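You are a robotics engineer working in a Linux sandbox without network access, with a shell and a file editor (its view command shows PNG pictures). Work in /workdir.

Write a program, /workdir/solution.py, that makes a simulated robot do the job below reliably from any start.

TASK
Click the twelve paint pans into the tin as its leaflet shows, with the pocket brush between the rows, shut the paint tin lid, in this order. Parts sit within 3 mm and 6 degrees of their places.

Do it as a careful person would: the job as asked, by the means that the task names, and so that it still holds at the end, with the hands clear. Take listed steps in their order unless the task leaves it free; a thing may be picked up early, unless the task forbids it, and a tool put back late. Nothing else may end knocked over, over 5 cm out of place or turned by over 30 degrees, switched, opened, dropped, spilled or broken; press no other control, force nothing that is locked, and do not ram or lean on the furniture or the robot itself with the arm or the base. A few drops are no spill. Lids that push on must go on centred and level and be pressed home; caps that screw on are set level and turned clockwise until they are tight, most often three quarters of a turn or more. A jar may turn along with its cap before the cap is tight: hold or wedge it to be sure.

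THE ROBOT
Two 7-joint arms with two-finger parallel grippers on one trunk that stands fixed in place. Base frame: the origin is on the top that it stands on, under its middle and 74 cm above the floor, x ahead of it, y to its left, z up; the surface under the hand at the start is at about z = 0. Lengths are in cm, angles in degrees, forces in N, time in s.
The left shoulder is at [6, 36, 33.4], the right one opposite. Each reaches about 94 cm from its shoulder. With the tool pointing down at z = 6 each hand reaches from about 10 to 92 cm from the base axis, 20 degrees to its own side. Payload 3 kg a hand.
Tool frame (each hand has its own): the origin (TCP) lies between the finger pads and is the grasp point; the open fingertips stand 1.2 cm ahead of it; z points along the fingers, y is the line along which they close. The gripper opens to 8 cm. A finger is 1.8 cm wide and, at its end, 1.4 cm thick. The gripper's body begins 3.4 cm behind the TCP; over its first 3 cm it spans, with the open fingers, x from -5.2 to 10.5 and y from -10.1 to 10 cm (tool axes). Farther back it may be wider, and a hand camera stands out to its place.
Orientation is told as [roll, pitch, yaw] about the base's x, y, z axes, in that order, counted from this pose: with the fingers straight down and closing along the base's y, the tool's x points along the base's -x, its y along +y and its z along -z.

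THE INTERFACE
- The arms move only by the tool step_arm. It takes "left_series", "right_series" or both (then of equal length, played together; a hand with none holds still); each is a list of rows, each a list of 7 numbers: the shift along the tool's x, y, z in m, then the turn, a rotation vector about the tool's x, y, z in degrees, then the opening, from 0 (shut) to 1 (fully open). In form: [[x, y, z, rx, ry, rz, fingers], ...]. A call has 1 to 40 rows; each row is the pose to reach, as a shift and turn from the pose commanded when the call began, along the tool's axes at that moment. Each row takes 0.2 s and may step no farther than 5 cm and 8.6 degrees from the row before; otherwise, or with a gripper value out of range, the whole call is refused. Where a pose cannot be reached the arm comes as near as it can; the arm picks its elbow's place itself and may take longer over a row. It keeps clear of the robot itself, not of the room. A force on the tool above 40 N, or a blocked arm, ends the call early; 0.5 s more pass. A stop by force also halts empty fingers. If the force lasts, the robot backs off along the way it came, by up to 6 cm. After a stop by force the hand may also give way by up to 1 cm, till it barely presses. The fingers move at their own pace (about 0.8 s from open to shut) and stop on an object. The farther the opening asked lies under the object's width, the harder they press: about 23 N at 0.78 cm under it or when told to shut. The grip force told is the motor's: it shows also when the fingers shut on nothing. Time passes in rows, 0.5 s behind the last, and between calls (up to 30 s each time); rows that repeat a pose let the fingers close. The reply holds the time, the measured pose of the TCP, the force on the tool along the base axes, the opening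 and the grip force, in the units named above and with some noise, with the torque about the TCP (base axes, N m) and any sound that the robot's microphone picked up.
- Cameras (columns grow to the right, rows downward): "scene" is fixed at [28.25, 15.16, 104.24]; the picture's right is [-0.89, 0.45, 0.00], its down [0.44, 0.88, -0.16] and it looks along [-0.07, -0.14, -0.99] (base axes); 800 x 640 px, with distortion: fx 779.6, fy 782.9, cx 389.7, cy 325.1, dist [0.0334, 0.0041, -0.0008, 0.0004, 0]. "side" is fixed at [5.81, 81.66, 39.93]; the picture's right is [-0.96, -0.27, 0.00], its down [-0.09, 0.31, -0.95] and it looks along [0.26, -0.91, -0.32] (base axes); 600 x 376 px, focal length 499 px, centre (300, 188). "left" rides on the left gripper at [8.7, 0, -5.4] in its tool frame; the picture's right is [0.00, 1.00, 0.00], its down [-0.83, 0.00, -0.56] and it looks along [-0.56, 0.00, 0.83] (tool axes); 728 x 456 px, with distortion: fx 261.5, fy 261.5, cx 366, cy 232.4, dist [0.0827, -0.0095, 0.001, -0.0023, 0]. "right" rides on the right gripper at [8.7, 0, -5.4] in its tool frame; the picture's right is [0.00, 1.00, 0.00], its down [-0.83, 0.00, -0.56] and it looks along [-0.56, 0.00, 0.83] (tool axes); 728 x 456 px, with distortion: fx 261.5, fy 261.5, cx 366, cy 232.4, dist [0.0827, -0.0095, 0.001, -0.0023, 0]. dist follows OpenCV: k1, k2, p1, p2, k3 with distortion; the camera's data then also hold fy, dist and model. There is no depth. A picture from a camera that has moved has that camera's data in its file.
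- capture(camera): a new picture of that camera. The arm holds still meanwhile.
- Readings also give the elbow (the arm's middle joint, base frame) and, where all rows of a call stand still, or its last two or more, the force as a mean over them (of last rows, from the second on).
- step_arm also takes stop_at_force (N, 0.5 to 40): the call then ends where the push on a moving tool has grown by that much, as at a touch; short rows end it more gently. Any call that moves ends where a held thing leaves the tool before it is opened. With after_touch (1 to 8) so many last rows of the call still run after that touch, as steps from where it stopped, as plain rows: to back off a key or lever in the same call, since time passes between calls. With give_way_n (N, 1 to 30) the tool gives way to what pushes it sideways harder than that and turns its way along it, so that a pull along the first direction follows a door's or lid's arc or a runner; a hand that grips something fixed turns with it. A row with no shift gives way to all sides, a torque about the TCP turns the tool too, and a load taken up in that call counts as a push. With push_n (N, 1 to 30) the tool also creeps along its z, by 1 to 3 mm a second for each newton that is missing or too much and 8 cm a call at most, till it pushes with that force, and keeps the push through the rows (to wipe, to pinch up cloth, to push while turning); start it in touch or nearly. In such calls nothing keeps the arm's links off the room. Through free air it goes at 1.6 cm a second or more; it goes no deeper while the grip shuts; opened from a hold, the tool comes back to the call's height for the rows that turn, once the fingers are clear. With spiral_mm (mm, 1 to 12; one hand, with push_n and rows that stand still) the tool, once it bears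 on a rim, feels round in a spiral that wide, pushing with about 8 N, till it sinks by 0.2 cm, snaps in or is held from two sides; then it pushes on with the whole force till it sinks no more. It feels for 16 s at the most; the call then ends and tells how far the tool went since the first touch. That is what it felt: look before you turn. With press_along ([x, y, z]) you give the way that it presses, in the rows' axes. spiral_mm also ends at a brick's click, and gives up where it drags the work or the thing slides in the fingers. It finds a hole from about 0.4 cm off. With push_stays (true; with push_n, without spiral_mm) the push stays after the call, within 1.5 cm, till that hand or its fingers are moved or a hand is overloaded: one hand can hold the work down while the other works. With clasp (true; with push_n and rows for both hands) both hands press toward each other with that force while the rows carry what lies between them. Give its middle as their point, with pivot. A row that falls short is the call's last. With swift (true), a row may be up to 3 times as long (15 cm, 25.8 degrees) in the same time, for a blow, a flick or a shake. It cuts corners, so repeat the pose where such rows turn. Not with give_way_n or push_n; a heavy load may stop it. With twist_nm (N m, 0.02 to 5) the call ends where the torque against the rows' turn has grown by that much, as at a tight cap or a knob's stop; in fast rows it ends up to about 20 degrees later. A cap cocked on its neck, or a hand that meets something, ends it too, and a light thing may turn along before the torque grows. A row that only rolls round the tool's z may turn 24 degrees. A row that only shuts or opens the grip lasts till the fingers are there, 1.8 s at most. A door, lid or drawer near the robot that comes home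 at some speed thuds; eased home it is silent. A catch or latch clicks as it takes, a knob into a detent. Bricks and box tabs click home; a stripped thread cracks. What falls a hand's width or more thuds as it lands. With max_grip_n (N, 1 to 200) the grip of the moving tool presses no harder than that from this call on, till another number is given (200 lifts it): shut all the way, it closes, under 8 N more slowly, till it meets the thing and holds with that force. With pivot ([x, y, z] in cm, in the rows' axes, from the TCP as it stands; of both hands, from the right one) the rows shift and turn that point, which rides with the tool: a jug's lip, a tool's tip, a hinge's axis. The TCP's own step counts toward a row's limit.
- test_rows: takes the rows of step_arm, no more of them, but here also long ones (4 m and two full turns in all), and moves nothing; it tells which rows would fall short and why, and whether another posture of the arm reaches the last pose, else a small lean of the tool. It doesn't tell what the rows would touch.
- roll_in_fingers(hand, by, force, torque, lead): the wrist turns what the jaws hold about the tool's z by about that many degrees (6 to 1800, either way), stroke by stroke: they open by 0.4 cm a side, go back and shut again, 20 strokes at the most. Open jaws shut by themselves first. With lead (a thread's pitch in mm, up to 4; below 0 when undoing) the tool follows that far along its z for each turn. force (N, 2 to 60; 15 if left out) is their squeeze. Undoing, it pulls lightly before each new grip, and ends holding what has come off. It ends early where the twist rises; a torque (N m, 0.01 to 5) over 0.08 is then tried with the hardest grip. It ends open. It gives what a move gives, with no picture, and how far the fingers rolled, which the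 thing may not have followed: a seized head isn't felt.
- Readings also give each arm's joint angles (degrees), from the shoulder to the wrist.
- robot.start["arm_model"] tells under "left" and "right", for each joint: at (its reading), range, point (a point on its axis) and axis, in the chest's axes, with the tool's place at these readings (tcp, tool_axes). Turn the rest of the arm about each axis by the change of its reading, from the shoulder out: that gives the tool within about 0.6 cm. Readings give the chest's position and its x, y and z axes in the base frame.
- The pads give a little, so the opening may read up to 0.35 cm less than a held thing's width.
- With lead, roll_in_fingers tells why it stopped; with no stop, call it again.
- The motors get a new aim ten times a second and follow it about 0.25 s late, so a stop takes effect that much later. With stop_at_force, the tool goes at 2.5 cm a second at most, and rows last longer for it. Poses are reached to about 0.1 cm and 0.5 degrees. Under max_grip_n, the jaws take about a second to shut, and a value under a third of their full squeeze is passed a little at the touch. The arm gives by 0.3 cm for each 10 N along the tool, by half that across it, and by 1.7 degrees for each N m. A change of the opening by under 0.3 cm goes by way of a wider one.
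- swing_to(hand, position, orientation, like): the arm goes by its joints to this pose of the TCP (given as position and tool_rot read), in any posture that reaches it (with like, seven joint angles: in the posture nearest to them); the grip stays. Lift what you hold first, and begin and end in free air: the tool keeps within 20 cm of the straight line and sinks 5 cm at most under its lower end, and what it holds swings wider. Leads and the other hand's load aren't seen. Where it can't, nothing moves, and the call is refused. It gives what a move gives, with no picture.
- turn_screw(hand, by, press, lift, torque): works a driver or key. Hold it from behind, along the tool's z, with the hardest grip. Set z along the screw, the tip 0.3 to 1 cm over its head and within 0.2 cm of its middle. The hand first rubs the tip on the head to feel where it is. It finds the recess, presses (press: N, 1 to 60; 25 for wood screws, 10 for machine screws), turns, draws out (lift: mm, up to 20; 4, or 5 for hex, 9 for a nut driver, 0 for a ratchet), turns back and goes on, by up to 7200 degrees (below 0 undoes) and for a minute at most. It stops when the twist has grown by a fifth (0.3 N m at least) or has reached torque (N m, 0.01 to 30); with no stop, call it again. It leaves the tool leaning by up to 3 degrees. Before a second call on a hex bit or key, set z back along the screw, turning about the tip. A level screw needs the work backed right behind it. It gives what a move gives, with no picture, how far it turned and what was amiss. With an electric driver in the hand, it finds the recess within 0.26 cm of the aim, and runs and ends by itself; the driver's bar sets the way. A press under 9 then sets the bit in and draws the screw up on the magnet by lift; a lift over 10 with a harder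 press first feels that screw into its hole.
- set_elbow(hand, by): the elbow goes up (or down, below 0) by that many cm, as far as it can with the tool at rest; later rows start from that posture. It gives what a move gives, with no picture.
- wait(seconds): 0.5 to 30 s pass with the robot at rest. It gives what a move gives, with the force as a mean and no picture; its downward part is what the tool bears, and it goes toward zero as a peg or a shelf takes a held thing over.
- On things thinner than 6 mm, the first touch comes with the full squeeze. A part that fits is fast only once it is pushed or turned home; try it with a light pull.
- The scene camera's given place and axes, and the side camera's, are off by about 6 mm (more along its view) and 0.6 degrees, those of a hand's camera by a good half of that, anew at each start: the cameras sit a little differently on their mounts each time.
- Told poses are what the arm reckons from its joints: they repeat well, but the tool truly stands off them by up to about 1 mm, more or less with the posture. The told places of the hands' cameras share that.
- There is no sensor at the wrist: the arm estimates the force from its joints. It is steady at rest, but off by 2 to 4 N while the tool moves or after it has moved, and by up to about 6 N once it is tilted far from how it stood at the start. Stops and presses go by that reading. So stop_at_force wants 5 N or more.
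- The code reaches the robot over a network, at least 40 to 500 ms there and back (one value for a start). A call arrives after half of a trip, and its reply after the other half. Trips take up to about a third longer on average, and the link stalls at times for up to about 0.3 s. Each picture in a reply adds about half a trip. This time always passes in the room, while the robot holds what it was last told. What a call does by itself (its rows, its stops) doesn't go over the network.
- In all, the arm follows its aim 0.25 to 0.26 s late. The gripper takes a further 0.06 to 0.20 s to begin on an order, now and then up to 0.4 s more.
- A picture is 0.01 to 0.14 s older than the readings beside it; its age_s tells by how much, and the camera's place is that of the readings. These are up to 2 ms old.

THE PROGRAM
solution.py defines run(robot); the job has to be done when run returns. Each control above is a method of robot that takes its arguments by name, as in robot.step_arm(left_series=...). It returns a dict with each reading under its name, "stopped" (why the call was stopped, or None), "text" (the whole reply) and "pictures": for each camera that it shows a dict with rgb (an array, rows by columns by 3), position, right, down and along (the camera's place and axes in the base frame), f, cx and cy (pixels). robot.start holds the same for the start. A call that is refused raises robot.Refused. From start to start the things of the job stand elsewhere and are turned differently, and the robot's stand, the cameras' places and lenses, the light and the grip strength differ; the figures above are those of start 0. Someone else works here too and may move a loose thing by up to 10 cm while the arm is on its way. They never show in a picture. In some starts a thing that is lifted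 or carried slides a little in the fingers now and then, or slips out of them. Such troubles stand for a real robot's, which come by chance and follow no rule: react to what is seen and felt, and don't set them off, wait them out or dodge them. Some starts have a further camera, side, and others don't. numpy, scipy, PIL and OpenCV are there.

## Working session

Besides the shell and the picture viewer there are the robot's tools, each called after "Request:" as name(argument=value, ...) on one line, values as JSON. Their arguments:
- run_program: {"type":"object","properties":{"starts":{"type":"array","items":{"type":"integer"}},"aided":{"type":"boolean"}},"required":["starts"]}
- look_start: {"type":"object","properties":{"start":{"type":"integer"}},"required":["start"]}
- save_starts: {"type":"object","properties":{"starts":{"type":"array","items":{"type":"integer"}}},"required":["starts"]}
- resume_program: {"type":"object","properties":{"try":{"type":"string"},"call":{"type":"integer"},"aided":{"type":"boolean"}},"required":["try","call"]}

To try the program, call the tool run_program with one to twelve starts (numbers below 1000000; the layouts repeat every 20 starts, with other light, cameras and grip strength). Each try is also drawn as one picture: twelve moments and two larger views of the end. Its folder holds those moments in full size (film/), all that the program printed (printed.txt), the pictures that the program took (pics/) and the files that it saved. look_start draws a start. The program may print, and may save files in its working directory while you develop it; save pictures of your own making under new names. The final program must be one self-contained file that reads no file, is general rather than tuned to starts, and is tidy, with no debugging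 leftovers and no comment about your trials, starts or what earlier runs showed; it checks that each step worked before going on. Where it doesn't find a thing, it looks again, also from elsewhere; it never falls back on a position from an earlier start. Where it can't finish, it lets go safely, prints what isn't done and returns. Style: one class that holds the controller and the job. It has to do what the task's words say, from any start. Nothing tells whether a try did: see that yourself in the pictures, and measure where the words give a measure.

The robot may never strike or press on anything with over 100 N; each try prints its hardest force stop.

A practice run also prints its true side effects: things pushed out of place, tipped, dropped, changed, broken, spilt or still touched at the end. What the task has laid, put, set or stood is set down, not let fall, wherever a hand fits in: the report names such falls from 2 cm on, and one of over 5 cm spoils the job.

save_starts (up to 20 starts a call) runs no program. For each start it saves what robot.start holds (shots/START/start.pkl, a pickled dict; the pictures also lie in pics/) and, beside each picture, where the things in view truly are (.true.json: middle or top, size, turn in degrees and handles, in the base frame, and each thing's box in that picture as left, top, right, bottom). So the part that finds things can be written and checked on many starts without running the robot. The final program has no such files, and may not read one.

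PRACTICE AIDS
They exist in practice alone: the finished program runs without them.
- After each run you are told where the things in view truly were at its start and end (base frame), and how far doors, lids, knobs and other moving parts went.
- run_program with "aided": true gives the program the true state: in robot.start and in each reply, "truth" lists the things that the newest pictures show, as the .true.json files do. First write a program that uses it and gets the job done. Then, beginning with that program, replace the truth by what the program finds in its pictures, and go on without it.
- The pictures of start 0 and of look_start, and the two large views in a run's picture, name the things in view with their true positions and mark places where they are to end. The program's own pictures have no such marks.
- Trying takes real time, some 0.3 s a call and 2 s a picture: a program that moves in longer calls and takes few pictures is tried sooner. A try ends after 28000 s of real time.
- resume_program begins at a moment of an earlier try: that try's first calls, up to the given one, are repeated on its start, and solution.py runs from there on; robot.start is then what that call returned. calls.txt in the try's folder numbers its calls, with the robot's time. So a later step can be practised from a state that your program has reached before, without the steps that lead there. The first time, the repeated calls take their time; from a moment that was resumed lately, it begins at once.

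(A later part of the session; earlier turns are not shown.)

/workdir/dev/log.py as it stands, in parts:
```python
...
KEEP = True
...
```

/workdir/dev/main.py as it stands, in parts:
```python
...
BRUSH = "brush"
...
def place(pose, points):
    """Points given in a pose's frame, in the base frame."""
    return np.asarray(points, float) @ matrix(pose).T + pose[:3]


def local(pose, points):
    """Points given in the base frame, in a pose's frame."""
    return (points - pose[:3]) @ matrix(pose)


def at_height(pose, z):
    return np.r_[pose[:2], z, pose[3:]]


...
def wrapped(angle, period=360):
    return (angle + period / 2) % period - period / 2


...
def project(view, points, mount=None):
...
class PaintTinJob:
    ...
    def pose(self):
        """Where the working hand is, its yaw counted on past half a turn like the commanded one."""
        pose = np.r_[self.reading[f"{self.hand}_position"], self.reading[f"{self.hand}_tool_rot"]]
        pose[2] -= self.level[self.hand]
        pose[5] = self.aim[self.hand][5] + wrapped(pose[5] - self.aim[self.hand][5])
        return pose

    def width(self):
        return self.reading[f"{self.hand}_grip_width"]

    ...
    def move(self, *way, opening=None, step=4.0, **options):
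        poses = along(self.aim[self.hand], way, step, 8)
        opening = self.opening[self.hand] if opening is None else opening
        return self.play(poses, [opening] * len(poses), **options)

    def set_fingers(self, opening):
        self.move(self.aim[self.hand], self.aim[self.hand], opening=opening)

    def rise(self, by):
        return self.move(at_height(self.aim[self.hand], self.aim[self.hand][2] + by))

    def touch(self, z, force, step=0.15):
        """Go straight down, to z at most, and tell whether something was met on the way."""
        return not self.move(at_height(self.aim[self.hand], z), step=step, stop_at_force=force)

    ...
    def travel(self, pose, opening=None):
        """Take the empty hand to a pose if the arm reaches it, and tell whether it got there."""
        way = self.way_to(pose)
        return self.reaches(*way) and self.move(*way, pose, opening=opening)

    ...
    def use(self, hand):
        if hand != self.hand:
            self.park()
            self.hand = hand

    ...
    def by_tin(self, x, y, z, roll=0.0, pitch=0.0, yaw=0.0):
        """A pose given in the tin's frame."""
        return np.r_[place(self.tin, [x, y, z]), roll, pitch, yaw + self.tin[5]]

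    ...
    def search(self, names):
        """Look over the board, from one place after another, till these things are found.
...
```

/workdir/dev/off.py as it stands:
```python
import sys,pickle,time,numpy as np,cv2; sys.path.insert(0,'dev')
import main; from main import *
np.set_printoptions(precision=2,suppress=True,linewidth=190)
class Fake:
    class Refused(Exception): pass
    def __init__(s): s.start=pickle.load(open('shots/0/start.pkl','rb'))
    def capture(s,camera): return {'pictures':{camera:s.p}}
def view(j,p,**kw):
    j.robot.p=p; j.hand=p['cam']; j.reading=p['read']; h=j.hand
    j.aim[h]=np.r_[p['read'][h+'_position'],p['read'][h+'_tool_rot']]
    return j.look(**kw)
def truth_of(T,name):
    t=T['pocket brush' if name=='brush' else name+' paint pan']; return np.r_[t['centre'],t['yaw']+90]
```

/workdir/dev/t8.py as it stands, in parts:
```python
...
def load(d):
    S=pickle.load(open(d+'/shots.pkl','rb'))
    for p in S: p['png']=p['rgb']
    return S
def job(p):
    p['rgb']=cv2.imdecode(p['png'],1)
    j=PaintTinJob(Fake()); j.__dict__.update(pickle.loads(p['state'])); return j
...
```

```bash
cd /workdir; sed -n 800,1200p dev/main.py; cat /tmp/x.py; cat dev/log.py; cat dev/res.py
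```

```text
        gap = opening / 2
        boxes = [((-7, -7, 14), (7, 7, 27)),                                          # wrist
                 ((-11.5, -4, 3.2), (0, 4, 14)),                                      # camera
                 ((-5.0, -10.5, 3.0), (5.6, 10.5, 14)),                               # body
                 ((-2.2, -gap - 3.5, 1.0), (2.2, gap + 3.5, 3.4)),                    # knuckles
                 ((-1.05, -gap - 1.6, -FINGERTIP - 0.02), (1.05, gap + 1.6, 1.0))]    # fingers
        if load is not None:
            boxes.append(((-load[0], -load[1], -load[2]), (load[0], load[1], 0)))
        points = local(pose, obstacles)
        return not any(((points > low) & (points < high)).all(1).any() for low, high in boxes)

    def grips(self, name, pose, quarters, pitches=(0,), skews=(0,), heights=(0.22, 0.7, 0.92)):
        """Ways to take a thing, with the fingertips at the given heights over its underside.

        The hand is turned against the thing by quarter turns and by a skew, which the closing
        fingers take out.
        """
        half = half_size(name)
        shifts, heights = ((0, 1.6, -1.6), (0.3,)) if name == BRUSH else ((0,), heights)
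        for hand, quarter, pitch, skew, shift, height in product(
                SIDES, quarters, pitches, skews, shifts, heights):
            tilt, slant = np.radians(np.abs([pitch, skew]))
            z = height - half[2] + FINGERTIP * np.cos(tilt) + 0.9 * np.sin(tilt)
            heading = np.r_[pose[:3], 0, 0, pose[5]]
            grip = np.r_[place(heading, [shift, 0, z]), 0, pitch, pose[5] + 90 * quarter + skew]
            hard = max(strain(hand, grip), strain(hand, backed(grip, STANDOFF)))
            if hard > 6:
                continue
            span, length = 2 * half[1 - quarter % 2], 2 * half[quarter % 2]
            kind = name, hand, round(grip[5] / 20) % 18, pitch, shift
            cost = (3 * hard + 14 * (height - heights[0]) + abs(pitch) / 15 + abs(skew) / 10 + abs(shift)
                    + 2 * (hand != self.hand) + 2.5 * self.failures[kind])
            for room, extra in ((2.0, 0), (1.2, 1)) if name in OVERTURNED else ((1.2, 0), (0.6, 3)):
                yield SimpleNamespace(
                    name=name, hand=hand, kind=kind, thing=pose, grip=grip.copy(), turn=-90 * quarter,
                    span=span, opening=span * np.cos(slant) + length * np.sin(slant) + room,
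                    drop=None, final=False, cost=cost + extra)

    def direct_plans(self, name, pose):
        """Plans that take a thing from a pose straight to its place, or roll an overturned pan on."""
        if name in OVERTURNED:
            for plan in self.grips(name, pose, (-3, -1, 1, 3), pitches=(48, -28), heights=(0.22,)):
                plan.drop = np.r_[plan.grip[:4], 48 - 28 - plan.grip[4], plan.grip[5]]
                plan.cost += 3 * strain(plan.hand, plan.drop) - abs(plan.grip[4]) / 13
                yield plan
            return
        goal = self.goal(name)
        for plan in self.grips(name, pose, (-2, 0, 2, -4, 4)):
            if name == BRUSH:
                # The wrist leans away from the lid, and the fingers stay above the pans.
                yaw = wrapped(goal[5] - plan.turn)
                plan.drop = np.r_[goal[:2], SEATED_Z + FINGERTIP + 0.3, -7 * np.sign(yaw), 0, yaw]
                plan.grip[3] = -5 * np.sign(yaw)
            else:
                plan.drop = at_height(goal, SEATED_Z + FINGERTIP + 0.1)
            plan.final = True
            plan.cost += 3 * strain(plan.hand, plan.drop) + abs(plan.drop[5] - plan.grip[5]) / 200
            yield plan

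    def shifting_plans(self, name):
        """Plans that first move a thing to a better spot, for one that is hard to get at."""
        quarters = (-2, 0, 2) if name == BRUSH else range(-3, 4)
        skews = (0,) if name == BRUSH else (0, -25, 25)
        return self.grips(name, self.things[name], quarters, (0, 20, 35, 48, -15, -28), skews, (0.22, 0.7))

    def free_spots(self, name):
        """Poses on the board where a thing has room: if possible those with an easy next step."""
        obstacles = self.obstacles(but=name)
        half = half_size(name)
        spots = [self.by_tin(x, y, BOARD_Z + half[2], yaw=yaw) for x, y, yaw in
                 product((6, 3, 0, -3), (-26, -22, -18, -14, 14, 18, 22, 26), range(-150, 181, 30))]
        roomy = [spot for spot in spots
                 if not (np.abs(local(spot, obstacles)) < half + [1.2, 2.5, 1.5]).all(1).any()]
        return [spot for spot in roomy if any(
            plan.cost < 2.9 and self.clear(obstacles, plan.grip, plan.opening)
            and (plan.final or self.clear(obstacles, plan.drop, plan.opening))
            for plan in self.direct_plans(name, spot))] or roomy

    def drops(self, plan, spots, obstacles):
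        """The hand's poses for leaving a thing at one of the spots, the easiest first."""
        options = []
        for spot in spots:
            shift, turn = spot[:3] - plan.thing[:3], wrapped(spot[5] - plan.turn - plan.grip[5])
            drop = plan.grip + [*shift, 0, 0, turn]
            if np.linalg.norm(shift) > 3 or abs(wrapped(spot[5] - plan.thing[5])) > 20:
                options.append((3 * strain(plan.hand, drop) + np.linalg.norm(shift) / 8 + abs(turn) / 60, drop))
        options.sort(key=lambda option: option[0])
        return (drop for _, drop in options if self.clear(obstacles, drop, plan.opening))

    def routes(self, plan, drop, obstacles):
        """Free ways from a plan's grip to above a drop, the lowest first."""
        half = half_size(plan.name)
        under = plan.grip[2] - plan.thing[2] + half[2]
        overhang = np.linalg.norm((plan.grip - plan.thing)[:2])
        load = (half[0] + overhang + 0.4, max(half[1], plan.span / 2) + 0.4, under + 0.2)
        x, y, _ = local(self.tin, plan.grip[:3])
        middle = (y + local(self.tin, drop[:3])[1]) / 2
        for extra in (0, 2, 5, 9):
            z = max(SEATED_Z + 0.8 + under, plan.grip[2] + 0.8) + extra
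            start, end = at_height(plan.grip, z), at_height(drop, z)
            ways = [[start, end]]
            for turns, via_x, via_y in product(([end], [start], [start, end]), (x, 0, -3), (y, middle)):
                corner = place(self.tin, [via_x, via_y, z])
                ways.append([start, *(np.r_[corner, turned[3:]] for turned in turns), end])
            limit = max(strain(plan.hand, start), strain(plan.hand, end)) + 1
            for way in ways:
                if all(strain(plan.hand, pose) < limit and self.clear(obstacles, pose, plan.span, load)
                       for pose in along(start, way, 1.5, 8)):
                    yield way
                    break

    def choose(self, pending):
        """The best plan for any pending thing that keeps clear of the others and is in reach."""
        obstacles = {name: self.obstacles(but=name) for name in pending}
        spots = cache(self.free_spots)
        direct = [plan for name in pending for plan in self.direct_plans(name, self.things[name])]
        refused = set()
        for plans in ((plan for plan in direct if plan.cost < 6.5),
                      (plan for name in pending for plan in self.shifting_plans(name)),
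                      (plan for plan in direct if plan.cost >= 6.5)):
            for plan in sorted(plans, key=lambda plan: plan.cost):
                around, key = obstacles[plan.name], (plan.kind, round(plan.grip[5] / 100))
                if key in refused or not all(self.clear(around, backed(plan.grip, by), plan.opening)
                                             for by in (0, 2, 4, 7, STANDOFF)):
                    continue
                drops = [plan.drop] if plan.drop is not None else self.drops(plan, spots(plan.name), around)
                for drop in islice(drops, 2):
                    for way in islice(self.routes(plan, drop, around), 2):
                        self.use(plan.hand)
                        if self.reaches(*self.way_to(backed(plan.grip, STANDOFF)), plan.grip, *way, drop):
                            plan.drop, plan.way = drop, way
                            return plan
                        refused.add(key)
        raise RuntimeError(f"no way to take: {', '.join(pending)}")

    # ----------------------------------------------------------------------------- handling

    def home_in(self, plan):
        """Come down over a thing, looking twice, and shift the plan's grip to where it truly is."""
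        name, views = plan.name, []
        far, near = backed(plan.grip, STANDOFF), backed(plan.grip, 4)
        for way in (self.way_to(far), [near]):
            if not self.move(*way, way[-1], opening=min(plan.opening + 2, 8)):
                self.park()
                return False
            views.append(self.look())
            del self.things[name]
            self.scan(views[-1], overturned=name in OVERTURNED)
            if name not in self.things or np.linalg.norm((self.things[name] - plan.thing)[:2]) > 1.2:
                return False
        if name not in OVERTURNED:
            measure = self.measure_brush if name == BRUSH else self.measure_pan
            thing = measure(views, self.things[name], self.colours[name])
            if thing.agreeing < 0.6:
                return False
            self.things[name] = thing.pose
        pose = self.things[name]
        turn = wrapped(pose[5] - plan.thing[5], 360 if name == BRUSH else 180)
        plan.grip = plan.grip + [*(pose - plan.thing)[:3], 0, 0, turn]
        plan.thing = pose
        return abs(turn) < 10 and self.clear(self.obstacles(but=name), plan.grip, plan.opening - 0.2)

    def take(self, plan):
        """Grip a thing, and note how it sits in the fingers."""
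        self.move(backed(plan.grip, 2), opening=plan.opening)
        self.move(plan.grip, step=0.4, stop_at_force=8)
        del self.things[plan.name]
        if self.pose()[2] < plan.grip[2] + (0.15 if plan.final else 0.4):
            self.set_fingers(0)
            if abs(self.width() + 0.1 - plan.span) < 0.3:
                seat = local(self.pose(), plan.thing[:3]) * [1, 0, 1]
                self.held = SimpleNamespace(name=plan.name, span=plan.span, seat=seat, turn=plan.turn)
                return True
            self.set_fingers(plan.opening)
        self.move(backed(self.aim[self.hand], 4))
        return False

    def still_held(self):
        """Whether the thing is still between the fingers. If it is not, the hand rises."""
        if self.held and abs(self.width() + 0.1 - self.held.span) > 0.4:
            if self.width() > 0.3:
                self.set_down()
            self.held, self.last_at = None, self.pose()[:3]
            self.rise(3)
        return self.held is not None

    def carry(self, plan):
        plan.way[0] = at_height(plan.grip, plan.way[0][2])
        arrived = self.move(*plan.way, plan.way[-1], step=2.5)
        if self.still_held() and not arrived:
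            self.set_down()
        return self.held is not None

    def set_down(self):
        """Lower what is held till it stands, and let go."""
        if self.held is None:
            return
        held, self.held = self.held, None
        self.touch(self.support(self.pose()) + FINGERTIP, 6, step=0.3)
        pose = self.pose()
        self.set_fingers(held.span + 0.8)
        self.move(backed(self.aim[self.hand], 4))
        self.last_at = place(pose, held.seat)
        if held.name not in OVERTURNED:
            self.things[held.name] = np.r_[self.last_at, 0, 0, wrapped(pose[5] + held.turn)]

    def put_in(self, plan):
        """Line the held thing up with its place by sight, let it in, and press a pan home."""
        name, held = plan.name, self.held
        view = self.look(mask_fingers=False)
        tool = self.pose()
        expected = np.r_[place(tool, held.seat), 0, 0, tool[5] + held.turn]
        seen = fit([view], outline_of(name), self.colours[name], expected, [0.4, 0.4, 0.01, 0, 0, 1], (9, 4, 2))
        self.hide_fingers(view)
        self.things[name] = seen.pose
        self.refit_tin(view)
        del self.things[name]
        # Only the sideways offset is used: a shift along x looks just like a slide downward.
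        self.sideways[self.hand].append(np.clip(local(tool, seen.pose[:3])[1], -0.15, 0.15))
        seat = held.seat + [0, np.median(self.sideways[self.hand]), 0]
        self.seen = (seen, seat, expected)

        goal = self.goal(name)
        drop = plan.drop.copy()
        drop[5] += wrapped(goal[5] - held.turn - drop[5], 180)
        drop[:2] += goal[:2] - place(drop, seat)[:2]
        self.move(at_height(drop, tool[2]))
        self.sounds.clear()
        self.touch(drop[2], 6, step=0.3)
        for _ in range(2):
            error = (drop - self.pose()) * [1, 1, 0, 0, 0, 0]
            if np.linalg.norm(error) > 0.04:
                self.move(self.aim[self.hand] + error)
        if not self.still_held():
            return
        self.held, self.last_at = None, goal[:3]
        self.set_fingers(held.span + 0.7)
        self.rise(0.8)
        if name == BRUSH:
            self.rise(3)
        else:
            self.set_fingers(0)
            self.press(name)

    def press(self, name, lined_up=False):
        """Press the pan under the shut fingers. It is in if it snaps, or if it lies true and low."""
        self.touch(SEATED_Z + FINGERTIP - 0.25, 10)
        low = self.pose()[2] - FINGERTIP < SEATED_Z + 0.08
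        self.rise(1.5)
        if any("snap" in sound for sound in self.sounds) or (lined_up and low):
            self.accept(name)

    def accept(self, name):
        self.done.add(name)
        self.things[name] = self.goal(name)

    def nudge(self, name):
        """Slide a thing that lies almost in its place the rest of the way with the fingertips."""
        self.nudges[name] += 1
        shift, turn = self.offset(name)
        lined_up = shift < 0.15 and turn < 3
        pose, goal = self.things.pop(name), self.goal(name)
        top = pose[2] + half_size(name)[2] + FINGERTIP
        if not self.visit(np.r_[pose[:2], top + 0.8, 0, 0, self.tin[5]], opening=0):
            raise RuntimeError(f"the {name} is out of reach")
        self.sounds.clear()
        self.touch(SEATED_Z + FINGERTIP - 0.35, 5, step=0.1)
        if name == BRUSH and lined_up and self.pose()[2] - FINGERTIP < SEATED_Z + 0.08:
            self.accept(name)
        else:
            end = np.r_[goal[:2], self.pose()[2] - 0.15, 0, 0, self.tin[5]]
            self.move(at_height(self.aim[self.hand], end[2]), end, step=0.1)
            if name != BRUSH:
                circle = np.radians(np.arange(0, 720, 45))
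                self.move(*(end + [0.2 * np.cos(a), 0.2 * np.sin(a), 0, 0, 0, 0] for a in circle), end)
                self.press(name, lined_up)
        self.rise(2)

    def shut_lid(self):
        """Tip the lid over between the fingers, ease it down, and press it shut."""
        for _ in range(3):
            self.lower_lid()
            shut = SHUT_LID_Z + FINGERTIP
            if not self.visit(self.by_tin(-4, 0, shut + 2), opening=0):
                break
            self.touch(shut - 0.35, 12)
            height = self.pose()[2]
            self.rise(3)
            if abs(height - shut) < 0.15:
                self.lid_shut = True
                return
            if height > shut:
                raise RuntimeError("something keeps the lid from shutting")
        raise RuntimeError("the lid did not come down")

    def lower_lid(self):
        """One finger pushes the lid's tab from behind, then the other lets it slide down."""
        angles = np.r_[LID_OPEN + 3:60:-4, 60:4:-2.5]
        cosine, sine = np.cos(np.radians(angles)), np.sin(np.radians(angles))
        tab_x = HINGE_X - LID_TAB[0] * cosine + LID_TAB[1] * sine
        tab_z = RIM_Z + LID_TAB[0] * sine + LID_TAB[1] * cosine
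        openings = np.interp(angles, (30, 55), (8.0, 3.4))
        # The front finger draws up along the tab as it goes, so that it cannot wedge the lid.
        depth = np.interp(angles, (5, 60, 100), (0.2, 2.2, 1.4))
        lead = np.interp(angles, (55, 75, 90), (0.0, 2.6, 2.6))
        xs = np.minimum.accumulate(tab_x - lead + openings / 2)
        zs = np.maximum(tab_z - depth, SHUT_LID_Z + 0.5) + FINGERTIP
        hands = sorted(SIDES, key=lambda hand: max(
            strain(hand, self.by_tin(xs[-1], 0, z, yaw=-90 * SIDES[hand])) for z in (zs[-1], TRAVEL_Z)))
        for hand in hands:
            self.use(hand)
            arc = [self.by_tin(x, 0, z, yaw=-90 * SIDES[hand]) for x, z in zip(xs, zs)]
            above = at_height(arc[0], TRAVEL_Z + 1)
            if self.reaches(*self.way_to(above), *arc[::4], arc[-1]):
                self.travel(above, opening=openings[0])
                if not self.touch(arc[0][2], 8, step=0.5):
                    self.play(arc, list(openings), stop_at_force=12)
                self.move(at_height(self.aim[self.hand], TRAVEL_Z))
                return
        raise RuntimeError("the lid is out of reach")


def run(robot):
    PaintTinJob(robot).run()
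def truth(job):
    r = job.robot.capture(camera=job.hand)
    T = {t['name']: t for t in r['truth']}
    return T['pocket brush']
def body(job):
    global KEEP; KEEP = False
    job.search([BRUSH]); job.use('left')
    rng = np.random.default_rng(0)
    first = True
    variants = {'cur': (7, 3.8, 0, 0.3, 200), 'soft': (7, 3.8, 0, 0.3, 4), 'lean3': (3, 3.68, 0, 0.42, 200), 'lean3soft': (3, 3.68, 0, 0.42, 4), 'pitch': (3, 3.8, 3.5, 0.42, 200), 'pitchsoft': (3, 3.8, 3.5, 0.42, 4)}
    job.advance([BRUSH]); 
    job.visit(job.by_tin(5, 0, 13, pitch=15), opening=8); job.refit_tin(job.look())
    t = truth(job); print(t)
    job.travel(job.by_tin(0, 0, 8, roll=7, yaw=-90), opening=2.2)
    for name, (lean, z, shift, height, force) in variants.items():
        out = []
        for k in range(8):
            yb = t['centre'][1] - job.tin[1]
            g = job.by_tin(0, 0, 1.2 + height + 1.2, roll=8, yaw=-90)
            g[:2] = place(job.by_tin(0, 0, 0), [0, np.clip(yb, -1, 1) + shift, 0])[:2]; g[0] -= (1.2 - 0.5 + height) * np.sin(np.radians(8))
            job.move(at_height(g, 5), opening=1.8); job.touch(g[2], 6, step=0.3); zz = job.pose()[2]
            job.move(job.aim[job.hand], job.aim[job.hand], opening=0, max_grip_n=force); job.set_fingers(0)
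            w = job.width(); tool = job.pose(); seat = local(tool, np.r_[job.by_tin(0, np.clip(yb, -1, 1), 1.72)[:3]]) * [1, 0, 1]
            job.rise(2)
            pitch = 0 if not shift else -np.degrees(np.arcsin((z + seat[2] - 1.76) / (5.8 + shift))) * np.sign(-seat[0])
            d = job.by_tin(0, 0, z, roll=lean, pitch=pitch, yaw=-90)
            d[:2] += job.by_tin(rng.normal(0, 0.04), 0, 0)[:2] - place(d, seat)[:2]
            job.move(at_height(d, z + 1)); job.touch(z, 6, step=0.3); job.set_fingers(0)
            job.set_fingers(1.7); job.move(job.by_tin(0, 0, 7, roll=7, yaw=-90), opening=3)
            t2 = truth(job)
            out.append('%d>%d(z%.2f w%.1f)' % (t['tilt'], t2['tilt'], zz, w) if k < 2 else '%d' % t2['tilt']); t = t2
        print(name, 'pitch %.1f' % pitch, seat, ' '.join(out))


# ---------------------------------------------------------------- development logging
import pickle, time, traceback
np.set_printoptions(precision=2, suppress=True, linewidth=200)
J = PaintTinJob
def _wrap(name, after):
    old = getattr(J, name)
    def new(self, *a, **k):
        r = old(self, *a, **k)
        try: after(self, r, *a, **k)
        except Exception: traceback.print_exc()
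        return r
    setattr(J, name, new)
class _Spy:
    def __init__(s, robot): s.r = robot; s.n = 0; s.truth = {}; s.shots = []; s.job = None
    def __getattr__(s, k):
        v = getattr(s.r, k)
        if k in ('start', 'Refused'): return v
        def call(**kw):
            r = v(**kw); s.n += 1
            for t in r.get('truth') or []: s.truth[t['name']] = t
            if VERBOSE and k == 'step_arm': print(' #%d' % s.n, s.job.hand[0], r[s.job.hand + '_position'], r[s.job.hand + '_force'], r[s.job.hand + '_grip_width'], bool(r['stopped']))
            if k == 'capture':
                j = s.job; p = dict(r['pictures'][kw['camera']]); p['cam'] = kw['camera']; p['n'] = s.n
                p['read'] = {a: b for a, b in j.reading.items() if a not in ('pictures', 'arm_model')}; p['truth'] = r.get('truth')
                p['state'] = pickle.dumps({a: b for a, b in vars(j).items() if a not in ('robot', 'reading')})
                p['by'] = [f.name for f in traceback.extract_stack() if f.name in ('find_tin', 'calibrate', 'read_leaflet', 'search', 'home_in', 'put_in', 'inspect', 'nudge', 'shut_lid')][-1:]
                if p['by'] == ['put_in']: s.held_truth = {t['name']: t for t in r.get('truth') or []}
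                if KEEP: s.shots.append(p)
            elif k == 'test_rows':
                if 'every row' not in r['text'] and VERBOSE: print(' #%d no reach' % s.n, s.job.hand, r['text'][:110].replace('\n', '|'))
            elif k == 'step_arm':
                extra = [l for l in r['text'].split('\n') if not l.startswith(('stopped in row', 'left_', 'right_', 't:', 'chest', 'left joints', 'right joints', 'stops so', 'head pan', 'heard: snap'))]
                if r['stopped'] and 'as much as was asked' not in r['text']: extra.append(r['stopped'])
                if extra: print(' #%d' % s.n, s.job.hand[0], r[s.job.hand + '_position'], '|'.join(extra)[:150])
            return r
        return call
def _true(j, name):
    if name in OVERTURNED: return [(n[:4], t['centre'], t['yaw'], t['tilt']) for n, t in j.robot.truth.items() if 'pan' in n and t['tilt'] > 10]
    t = j.robot.truth.get('pocket brush' if name == BRUSH else name + ' paint pan')
    return t and np.r_[t['centre'], t['yaw'], t['tilt']]
def _cal(j, r): VERBOSE and print('#%d cal' % j.robot.n, j.hand, 'level %.2f' % j.level[j.hand], j.mount[j.hand], j.tin[[0, 1, 5]])
def _choose(j, p, pending):
    if VERBOSE or p.cost > 6 or p.way[0][2] > 6 or p.name in OVERTURNED: print('#%d plan' % j.robot.n, p.name, p.hand, 'final' if p.final else 'shift', 'cost %.1f' % p.cost, p.grip.round(0), '->', p.drop.round(0), 'ways', len(p.way), 'z %.1f' % p.way[0][2])
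def _home(j, ok, p):
    t = _true(j, p.name)
    if not ok: print('#%d home_in failed' % j.robot.n, p.name, p.thing, j.things.get(p.name), t)
def _take(j, ok, p):
    if not ok: print('#%d take failed' % j.robot.n, p.name, j.pose(), j.width())
def _carry(j, ok, p):
    if not ok: print('#%d carry failed' % j.robot.n, p.name, j.pose(), j.width())
def _put(j, r, p):
    seen, seat, exp = j.seen
    t = j.robot.held_truth.get('pocket brush' if p.name == BRUSH else p.name + ' paint pan')
    t = t and np.r_[t['centre'], t['yaw'], t['tilt']]
    odd = p.name != BRUSH and (p.name not in j.done or np.abs((seen.pose - exp)[:2]).max() > 0.12 or (t is not None and (abs(t[2] - exp[2]) > 0.12 or t[4] > 2)))
    if odd or VERBOSE: print('#%d put' % j.robot.n, p.name, p.hand[0], 'OK' if p.name in j.done else '--', 'seen-exp', (seen.pose - exp)[[0, 1, 5]], 'ag %.2f' % seen.agreeing, '' if t is None else ('true-exp', t[:3] - exp[:3], 'yaw %.0f tilt %.0f' % (wrapped(t[3] - exp[5], 90), t[4])))
def _nudge(j, r, name): print('#%d nudge' % j.robot.n, name, j.nudges.get(name), 'OK' if name in j.done else '--', _true(j, name))
def _insp(j, ok): ok or print('#%d inspect' % j.robot.n, ok, [n for n in j.slots if n not in j.done])
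for _n, _f in (('calibrate', _cal), ('choose', _choose), ('home_in', _home), ('take', _take), ('carry', _carry), ('put_in', _put), ('nudge', _nudge), ('inspect', _insp)): _wrap(_n, _f)
VERBOSE = False
KEEP = True
def run(robot):
    spy = _Spy(robot); job = spy.job = J(spy)
    try: job.run()
    finally:
        print('calls', spy.n, 't', job.reading['t'])
        if KEEP:
            for p in spy.shots: p['rgb'] = cv2.imencode('.png', p['rgb'])[1]
            pickle.dump(spy.shots, open('shots.pkl', 'wb'))
"""usage: res.py rundir n extra.py  -> solution.py that resumes at the first picture call >= n; prints the call"""
import sys,pickle,base64
S=pickle.load(open(sys.argv[1]+'/shots.pkl','rb'))
p=next(p for p in S if p['n']>=int(sys.argv[2]))
rd={k:v for k,v in p['read'].items() if k!='truth'}
blob=base64.b64encode(pickle.dumps((p['state'],rd,p['n']))).decode()
extra=open(sys.argv[3]).read() if len(sys.argv)>3 else ''
open('solution.py','w').write(open('dev/main.py').read()+open('dev/log.py').read()+f'''
import base64
def body(job): job.get_ready = lambda: None; job.run()
def run(robot):
    state, rd, n = pickle.loads(base64.b64decode("{blob}"))
    spy = _Spy(robot); spy.n = n; spy.start = rd; job = spy.job = J(spy); job.__dict__.update(pickle.loads(state))
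    try: body(job)
    finally:
        print('calls', spy.n, 't', job.reading['t'])
        for p in spy.shots: p['rgb'] = cv2.imencode('.png', p['rgb'])[1]
        pickle.dump(spy.shots, open('shots.pkl', 'wb'))
'''+extra)
print('resume at call',p['n'],p['by'])
```

Request:
resume_program(try="runs/022_start30", call=54, aided=true)

```text
start 30: the program ran to its end; ended at 709 s after 552 calls; force stops 1, the hardest at 40 N; side effects: none; picture: runs/023_start30/film.png
truly, at the start (base frame, cm): pocket brush middle [40.5, -23.5, 1.3], turned -90.0 degrees; yellow paint pan middle [32.8, -15.8, 1.4], turned -95.0 degrees; orange paint pan middle [25.0, 16.0, 1.4], turned -92.0 degrees; red paint pan middle [25.0, -29.0, 1.4], turned -85.0 degrees; pink paint pan middle [34.2, 21.2, 1.4], turned 46.0 degrees; purple paint pan middle [25.0, 10.0, 1.4], turned -98.0 degrees; blue paint pan middle [33.0, -23.0, 1.4], turned -88.0 degrees; teal paint pan middle [33.0, 16.0, 1.4], turned -89.0 degrees; green paint pan middle [25.0, -17.0, 1.4], turned -97.0 degrees; beige paint pan middle [33.0, 10.0, 1.4], turned -95.0 degrees; brown paint pan middle [33.0, -29.0, 1.4], turned -82.0 degrees; grey paint pan middle [25.0, -23.0, 1.4], turned -91.0 degrees; black paint pan middle [26.8, 22.6, 1.4], turned -90.0 degrees; paint tin lid middle [40.3, -3.5, 6.3], turned to 125.0 degrees (shut 0.0, open 125.0); paint tin leaflet middle [62.7, -2.1, 13.3], turned -92.0 degrees; paint tin drawing board middle [35.0, -3.5, 0.7], turned -90.0 degrees
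truly, at the end (base frame, cm): pocket brush middle [30.7, -2.8, 1.7], turned -90.0 degrees; yellow paint pan middle [32.8, -15.8, 1.4], turned -95.0 degrees; orange paint pan middle [25.0, 16.0, 1.4], turned -92.0 degrees; red paint pan middle [25.0, -29.0, 1.4], turned -85.0 degrees; pink paint pan middle [34.2, 21.2, 1.4], turned 46.0 degrees; purple paint pan middle [25.0, 10.0, 1.4], turned -98.0 degrees; blue paint pan middle [33.0, -23.0, 1.4], turned -88.0 degrees; teal paint pan middle [33.0, 16.0, 1.4], turned -89.0 degrees; green paint pan middle [25.0, -17.0, 1.4], turned -97.0 degrees; beige paint pan middle [33.0, 10.0, 1.4], turned -95.0 degrees; brown paint pan middle [33.0, -29.0, 1.4], turned -82.0 degrees; grey paint pan middle [25.0, -23.0, 1.4], turned -91.0 degrees; black paint pan middle [26.8, 22.6, 1.4], turned -90.0 degrees; paint tin lid middle [40.4, -3.6, 6.3], turned to 125.0 degrees (shut 0.0, open 125.0); paint tin middle [30.6, -3.6, 1.4], turned -90.0 degrees; paint tin drawing board middle [35.0, -3.5, 0.7], turned -90.0 degrees
truly, parts that move: paint tin lid turns from 0 (shut) to 125 (open) degrees: 125 at the start, 125 to 125 on the way, 125 at the end
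{'name': 'pocket brush', 'centre': [30.5, -3.5, 1.7], 'size': [12.0, 1.0, 1.0], 'yaw': -90.0, 'tilt': 51, 'foot_top_z': [1.0, 2.4]}
cur pitch 0.0 [-0.1  -0.   -1.66] 51>30(z3.09 w0.0) 30>35(z3.11 w0.0) 30 0 0 0 0 0
 #235 l [30.48, -2.91, 3.43] stopped in row 2 (left hand): the held thing left the tool; the commanded pose is now the measured one
soft pitch 0.0 [-0.09 -0.   -1.65] 0>0(z3.10 w0.0) 0>0(z3.13 w0.0) 0 0 0 0 0 0
lean3 pitch 0.0 [-0.1  -0.   -1.67] 0>9(z3.12 w0.0) 9>0(z3.12 w0.0) 0 1 0 0 0 10
 #358 l [30.38, -2.72, 4.71] stopped in row 1 (left hand): the held thing left the tool; the commanded pose is now the measured one
 #367 l [30.39, -2.76, 3.42] stopped in row 2 (left hand): the held thing left the tool; the commanded pose is now the measured one
 #378 l [30.3, -2.84, 3.41] stopped in row 2 (left hand): the held thing left the tool; the commanded pose is now the measured one
 #389 l [30.39, -2.73, 3.38] stopped in row 1 (left hand): the force on the tool passed its limit at 40 N (the readings are from after the stop); the commanded pose is now the mea
 #400 l [30.35, -2.9, 3.43] stopped in row 2 (left hand): the held thing left the tool; the commanded pose is now the measured one
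lean3soft pitch 0.0 [-0.09 -0.   -1.66] 10>0(z3.11 w0.1) 0>10(z3.01 w0.9) 21 30 30 34 37 30
pitch pitch 2.2 [ 3.47 -0.   -1.68] 30>30(z3.13 w0.0) 30>38(z3.10 w0.0) 60 60 60 60 60 60
 #521 l [30.27, 0.63, 3.39] stopped in row 2 (left hand): the held thing left the tool; the commanded pose is now the measured one
 #534 l [30.41, 0.69, 4.68] stopped in row 1 (left hand): the held thing left the tool; the commanded pose is now the measured one
 #576 l [30.32, 0.65, 3.4] stopped in row 2 (left hand): the held thing left the tool; the commanded pose is now the measured one
 #587 l [30.35, 0.63, 3.4] stopped in row 2 (left hand): the held thing left the tool; the commanded pose is now the measured one
pitchsoft pitch 2.5 [ 3.45 -0.   -1.64] 60>60(z3.10 w0.1) 60>60(z3.12 w0.7) 60 60 66 60 60 64
calls 606 t 708.4
```

```bash
cd /workdir; ls runs | tr '\n' ' '; ls runs/023_start30 runs/023_start30/pics | head -30; cat dev/t8.py; cat dev/t9.py; cat dev/ed.py
```

```text
002_start0 003_start0 004_start0 005_start0 006_start0 007_start0 008_start0 009_start0 010_start0 011_start0 012_start0 013_start0 014_start16 014_start2 014_start3 014_start9 015_start1 016_start11 016_start13 016_start16 016_start2 017_start19 017_start22 017_start23 017_start24 017_start25 017_start26 018_start24 019_start25 020_start1 021_start25 022_start22 022_start24 022_start25 022_start27 022_start28 022_start29 022_start30 022_start32 023_start30 runs/023_start30:
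calls.txt
film
film.png
pics
printed.txt
shots.pkl
solution.py

runs/023_start30/pics:
066_left.json
066_left.png
069_left.json
069_left.png
073_left.json
073_left.png
075_left.json
075_left.png
081_left.json
081_left.png
091_left.json
091_left.png
092_left.json
092_left.png
107_left.json
107_left.png
120_left.json
120_left.png
133_left.json
133_left.png
from off import *
import sys
def load(d):
    S=pickle.load(open(d+'/shots.pkl','rb'))
    for p in S: p['png']=p['rgb']
    return S
def job(p):
    p['rgb']=cv2.imdecode(p['png'],1)
    j=PaintTinJob(Fake()); j.__dict__.update(pickle.loads(p['state'])); return j
def tr(p,name):
    for t in p['truth'] or []:
        if t['name']==('pocket brush' if name=='brush' else name+' paint pan'): return t
if __name__=='__main__':
  for d in sys.argv[1:]:
    S=load(d); print(d)
    for i,p in enumerate(S):
        if p['by']!=['put_in']: continue
        j=job(p); v=view(j,p,mask_fingers=False); h=j.held; name=h.name
        tool=j.pose(); exp=np.r_[place(tool,h.seat),0,0,tool[5]+h.turn]
        # same thing's true-minus-estimate at pick
        q=S[i-1]; jq=job(q); vq=view(jq,q); q0=S[i-2]; j0=job(q0); v0=view(j0,q0)
        jq.scan(vq); m=jq.measure(name,[v0,vq],jq.things[name],jq.colours[name])
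        o=outline_of(name); c=jq.colours[name]
        ags=[fit([v0,vq],o,c,np.r_[m.pose[:2],BOARD_Z+half_size(name)[2]+dz,0,0,m.pose[5]],[.6,.6,.01,0,0,10],(7,3,2)).agreeing for dz in (0,-.3,-.6)]
        l=fit([v0,vq],o,c,jq.things[name],[.6,.6,.6,0 if name=='brush' else 5,5,10],(6,3,2))
        t=tr(p,name)
        seen=fit([v],o,j.colours[name],exp,[0.4,0.4,0.01,0,0,1],(9,4,2))
        print('%6s %s'%(name,j.hand[0]),'flat',np.array(ags),'loose %.2f z %.2f'%(l.agreeing,l.pose[2]),'| seat',h.seat[[0,2]],'true-exp',np.array(t['centre'])-exp[:3] if t else None,t and t['tilt'],'seen',(seen.pose-exp)[:2],'%.2f'%seen.agreeing)
from t8 import *
# usage: run out scale n1 n2 ... (pictures at or after these call numbers); optional crop around a thing
d=sys.argv[1]; S=load(d); name=sys.argv[2]; ims=[]
for n in map(int,sys.argv[3:]):
    p=next(p for p in S if p['n']>=n); j=job(p); v=view(j,p); t=tr(p,name)
    print(p['n'],p['by'],j.pose(),t and (t['centre'],t['yaw'],t['tilt']))
    im=p['rgb'][...,::-1]
    if t:
        c=project(v,np.array(t['centre'],float)); r=int(np.clip(1500/np.linalg.norm(v.position-t['centre']),40,130))
        im=cv2.resize(cv2.getRectSubPix(np.ascontiguousarray(im),(2*r,2*r),tuple(map(float,c))),(400,400),interpolation=cv2.INTER_CUBIC)
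    else: im=cv2.resize(im,(400,400))
    ims.append(im)
cv2.imwrite('/tmp/a.png',np.hstack(ims))
class Ed:
    def __init__(s,f='dev/main.py'): s.f=f; s.s=open(f).read()
    def rep(s,a,b):
        assert s.s.count(a)==1,(s.s.count(a),a); s.s=s.s.replace(a,b)
    def cut(s,a,b,new):
        assert s.s.count(a)==1,(s.s.count(a),a); i=s.s.index(a); k=s.s.index(b,i); s.s=s.s[:i]+new+s.s[k:]
    def save(s): open(s.f,'w').write(s.s)
```

```bash
cd /workdir/dev; python - <<'E'
from t8 import *
S=load('../runs/023_start30')
print([(p['n'],p['by']) for p in S][:12])
ims=[]
for n in (81,92,107):
    p=next(p for p in S if p['n']>=n); j=job(p); v=view(j,p)
    im=p['rgb'][...,::-1]
    c=project(v,j.by_tin(0,0,1.3)[:3]); print(p['n'],j.pose(),c)
    ims.append(cv2.resize(cv2.getRectSubPix(np.ascontiguousarray(im),(260,200),tuple(map(float,c))),(780,600),interpolation=cv2.INTER_CUBIC))
cv2.imwrite('/tmp/a.png',np.vstack([np.hstack(ims[:2]),np.hstack([ims[2],ims[2]*0])]))
E
```

```text
[]Traceback (most recent call last):
  File "<stdin>", line 6, in <module>
StopIteration
```

View /tmp/a.png

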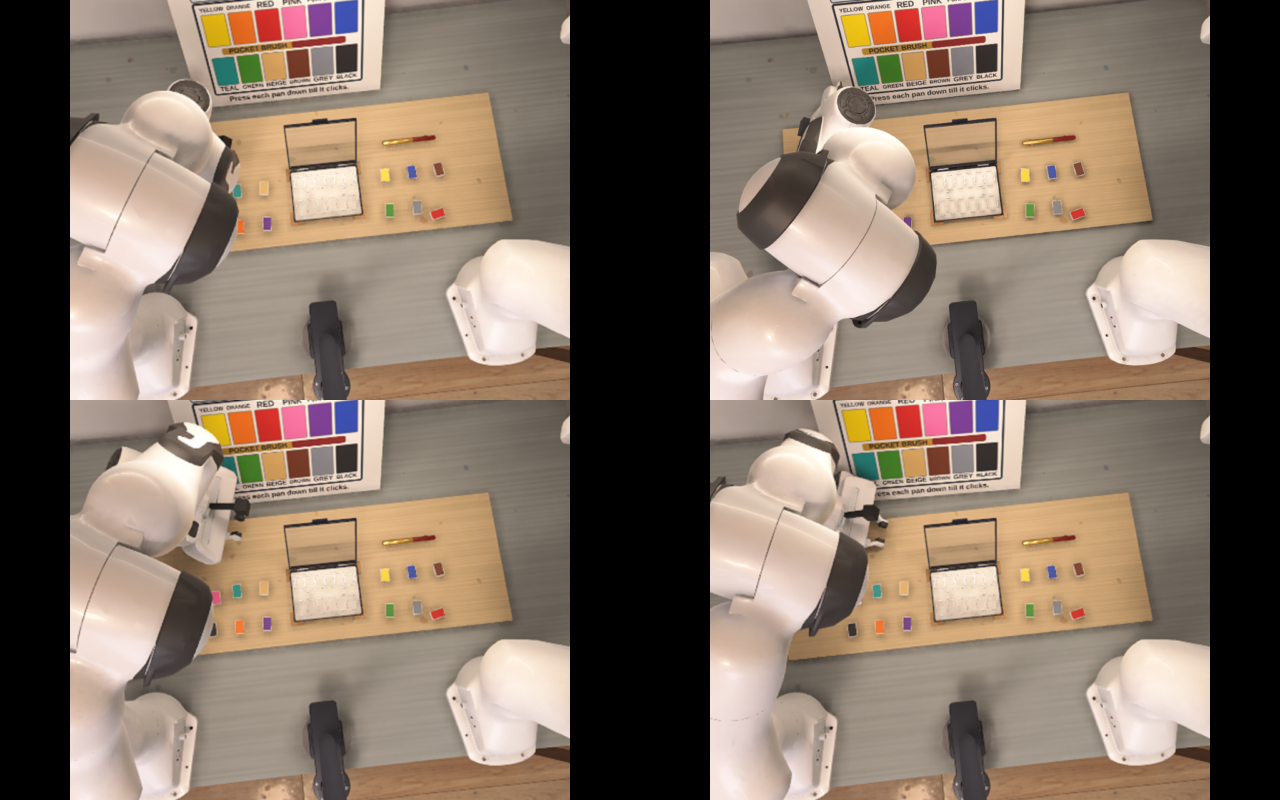

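```bash
cd /workdir; python - <<'E'
import cv2,numpy as np
ims=[]
for n in ('081','091','107','120'):
    im=cv2.imread(f'runs/023_start30/pics/{n}_left.png')
    ims.append(cv2.resize(im[90:390,164:564],(800,600),interpolation=cv2.INTER_CUBIC))
cv2.imwrite('/tmp/a.png',np.vstack([np.hstack(ims[:2]),np.hstack(ims[2:])]))
E
```

```text
(no output)
```

View /tmp/a.png

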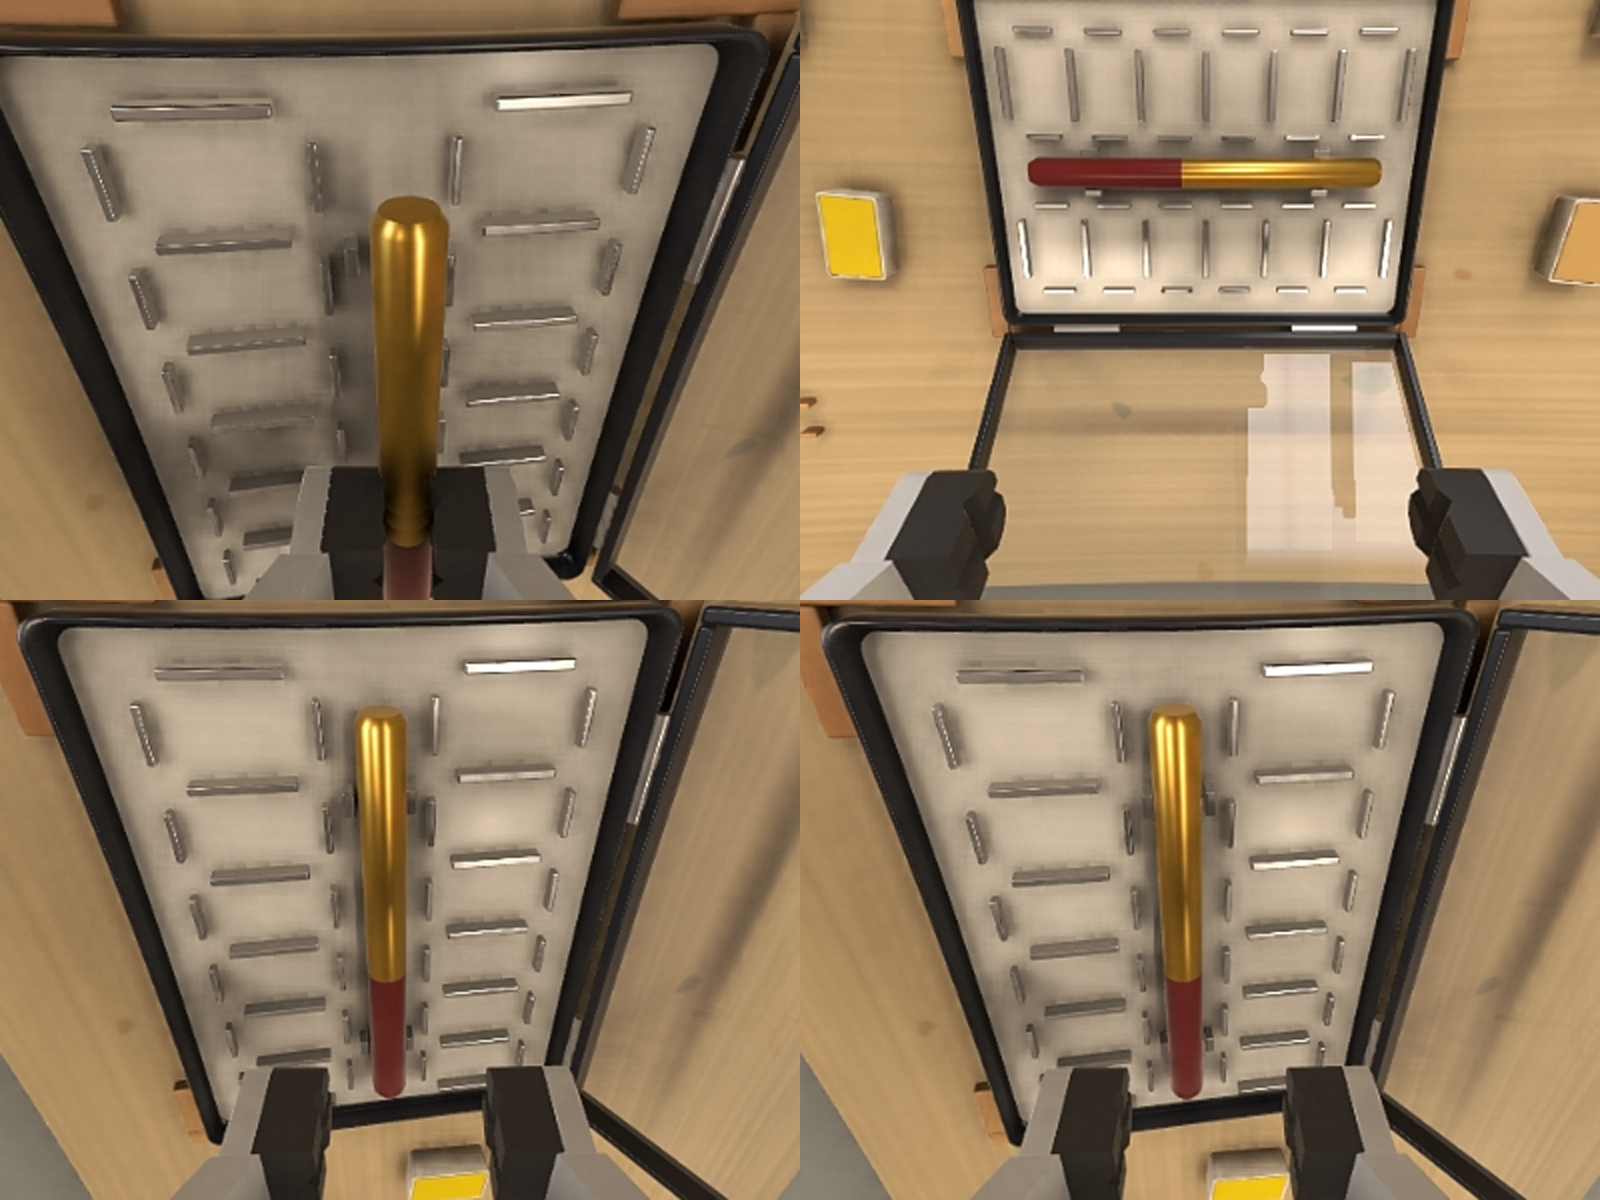

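```bash
cd /workdir; cat > /tmp/x.py <<'E'
def truth(job):
    r = job.robot.capture(camera=job.hand)
    T = {t['name']: t for t in r['truth']}
    return T['pocket brush']
def body(job):
    global KEEP; KEEP = False
    job.search([BRUSH]); job.use('right')
    job.travel(np.array([40.5, -23.5, 9, 0, 0, 90.0]), opening=4)
    t = truth(job); print(t)
    variants = {'cur': (5, 7, 0.3, 1.05, 200), 'lean0': (0, 0, 0.3, 1.05, 200), 'soft': (5, 7, 0.3, 1.05, 4), 'lean3': (3, 3, 0.42, 0.75, 200), 'lean3soft': (3, 3, 0.42, 0.75, 4), '0-3': (0, 3, 0.42, 0.75, 200)}
    for name, (l0, lean, height, fall, force) in variants.items():
        out = []
        for k in range(5):
            c = np.array(t['centre'], float); c[2] = 1.29
            yaw = 90 + wrapped(t['yaw'] - 90, 180)
            g = np.r_[c[:2], 0.8 + height + 1.2, -l0, 0, yaw]
            g[:2] += c[:2] - place(g, [0, 0, c[2] - g[2]])[:2]
            job.move(at_height(g, 4), opening=2.2); job.touch(g[2], 6, step=0.3)
            job.move(job.aim[job.hand], job.aim[job.hand], opening=0, max_grip_n=force); job.set_fingers(0)
            w = job.width(); tool = job.pose(); seat = local(tool, c) * [1, 0, 1]
            job.rise(2)
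            d = np.array([40.5, -23.5, 0, -lean, 0, 90.0])
            d[:3] += np.array([40.5, -23.5, 1.29 + fall]) - place(d, seat)
            job.move(at_height(d, d[2] + 1)); job.move(d, d); t1 = truth(job)
            job.set_fingers(1.7); job.move(np.array([40.5, -23.5, 8, 0, 0, 90.0]), opening=3)
            t2 = truth(job)
            out.append('%d>%d>%d(%+.1f w%.1f)' % (t['tilt'], t1['tilt'], t2['tilt'], t2['centre'][0] - t1['centre'][0], w)); t = t2
        print(name, ' '.join(out))
E
python dev/res.py runs/022_start30 52 /tmp/x.py
```

```text
resume at call 54 ['search']
```

Request:
resume_program(try="runs/022_start30", call=54, aided=true)

```text
start 30: the program ran to its end; ended at 405 s after 339 calls; force stops 0; side effects: none; picture: runs/024_start30/film.png
truly, at the start (base frame, cm): pocket brush middle [40.5, -23.5, 1.3], turned -90.0 degrees; yellow paint pan middle [32.8, -15.8, 1.4], turned -95.0 degrees; orange paint pan middle [25.0, 16.0, 1.4], turned -92.0 degrees; red paint pan middle [25.0, -29.0, 1.4], turned -85.0 degrees; pink paint pan middle [34.2, 21.2, 1.4], turned 46.0 degrees; purple paint pan middle [25.0, 10.0, 1.4], turned -98.0 degrees; blue paint pan middle [33.0, -23.0, 1.4], turned -88.0 degrees; teal paint pan middle [33.0, 16.0, 1.4], turned -89.0 degrees; green paint pan middle [25.0, -17.0, 1.4], turned -97.0 degrees; beige paint pan middle [33.0, 10.0, 1.4], turned -95.0 degrees; brown paint pan middle [33.0, -29.0, 1.4], turned -82.0 degrees; grey paint pan middle [25.0, -23.0, 1.4], turned -91.0 degrees; black paint pan middle [26.8, 22.6, 1.4], turned -90.0 degrees; paint tin lid middle [40.3, -3.5, 6.3], turned to 125.0 degrees (shut 0.0, open 125.0); paint tin leaflet middle [62.7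, -2.1, 13.3], turned -92.0 degrees; paint tin drawing board middle [35.0, -3.5, 0.7], turned -90.0 degrees
truly, at the end (base frame, cm): pocket brush middle [40.2, -23.5, 1.3], turned -90.0 degrees; yellow paint pan middle [32.6, -15.8, 1.4], turned -95.0 degrees; orange paint pan middle [24.9, 16.1, 1.4], turned -92.0 degrees; red paint pan middle [24.8, -29.0, 1.4], turned -85.0 degrees; pink paint pan middle [34.1, 21.2, 1.4], turned 45.0 degrees; purple paint pan middle [24.8, 10.1, 1.4], turned -98.0 degrees; blue paint pan middle [32.8, -23.0, 1.4], turned -88.0 degrees; teal paint pan middle [32.9, 16.0, 1.4], turned -89.0 degrees; green paint pan middle [24.8, -17.0, 1.4], turned -97.0 degrees; beige paint pan middle [32.8, 10.0, 1.4], turned -95.0 degrees; brown paint pan middle [32.8, -29.0, 1.4], turned -82.0 degrees; grey paint pan middle [24.8, -23.0, 1.4], turned -91.0 degrees; black paint pan middle [26.7, 22.7, 1.4], turned -90.0 degrees; paint tin lid middle [40.1, -3.5, 6.3], turned to 125.0 degrees (shut 0.0, open 125.0); paint tin drawing board middle [34.8, -3.5, 0.7], turned -90.0 degrees; paint tin middle [30.3, -3.5, 1.4], turned -90.0 degrees
truly, parts that move: paint tin lid turns from 0 (shut) to 125 (open) degrees: 125 at the start, 125 to 125 on the way, 125 at the end
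{'name': 'pocket brush', 'centre': [40.5, -23.5, 1.3], 'size': [12.0, 1.0, 1.0], 'yaw': -90.0, 'tilt': 0, 'foot_top_z': [0.8, 1.8]}
cur 0>2>25(+0.0 w0.9) 25>23>67(+0.1 w0.9) 67>60>68(+0.1 w0.9) 68>57>59(+0.0 w0.9) 59>52>81(+0.1 w0.9)
lean0 81>90>91(-0.1 w0.9) 91>89>91(+0.0 w0.9) 91>89>90(+0.0 w0.9) 90>90>90(+0.0 w0.9) 90>89>89(+0.0 w0.9)
soft 89>88>90(+0.1 w0.9) 90>83>86(+0.0 w0.9) 86>88>101(+0.0 w1.0) 101>88>95(+0.0 w0.9) 95>88>140(-0.1 w0.9)
lean3 140>143>132(-0.1 w0.9) 132>120>122(-0.1 w0.9) 122>118>154(+0.0 w0.9) 154>149>147(-0.1 w0.9) 147>153>148(-0.1 w0.9)
lean3soft 148>151>104(-0.1 w1.0) 104>123>76(-0.1 w1.0) 76>84>118(-0.2 w1.0) 118>137>171(-0.2 w1.0) 171>170>134(-0.1 w1.0)
0-3 134>135>126(-0.1 w0.9) 126>118>120(-0.1 w0.9) 120>114>60(-0.2 w0.9) 60>56>14(-0.1 w0.9) 14>13>3(-0.3 w0.9)
calls 393 t 404.6
```

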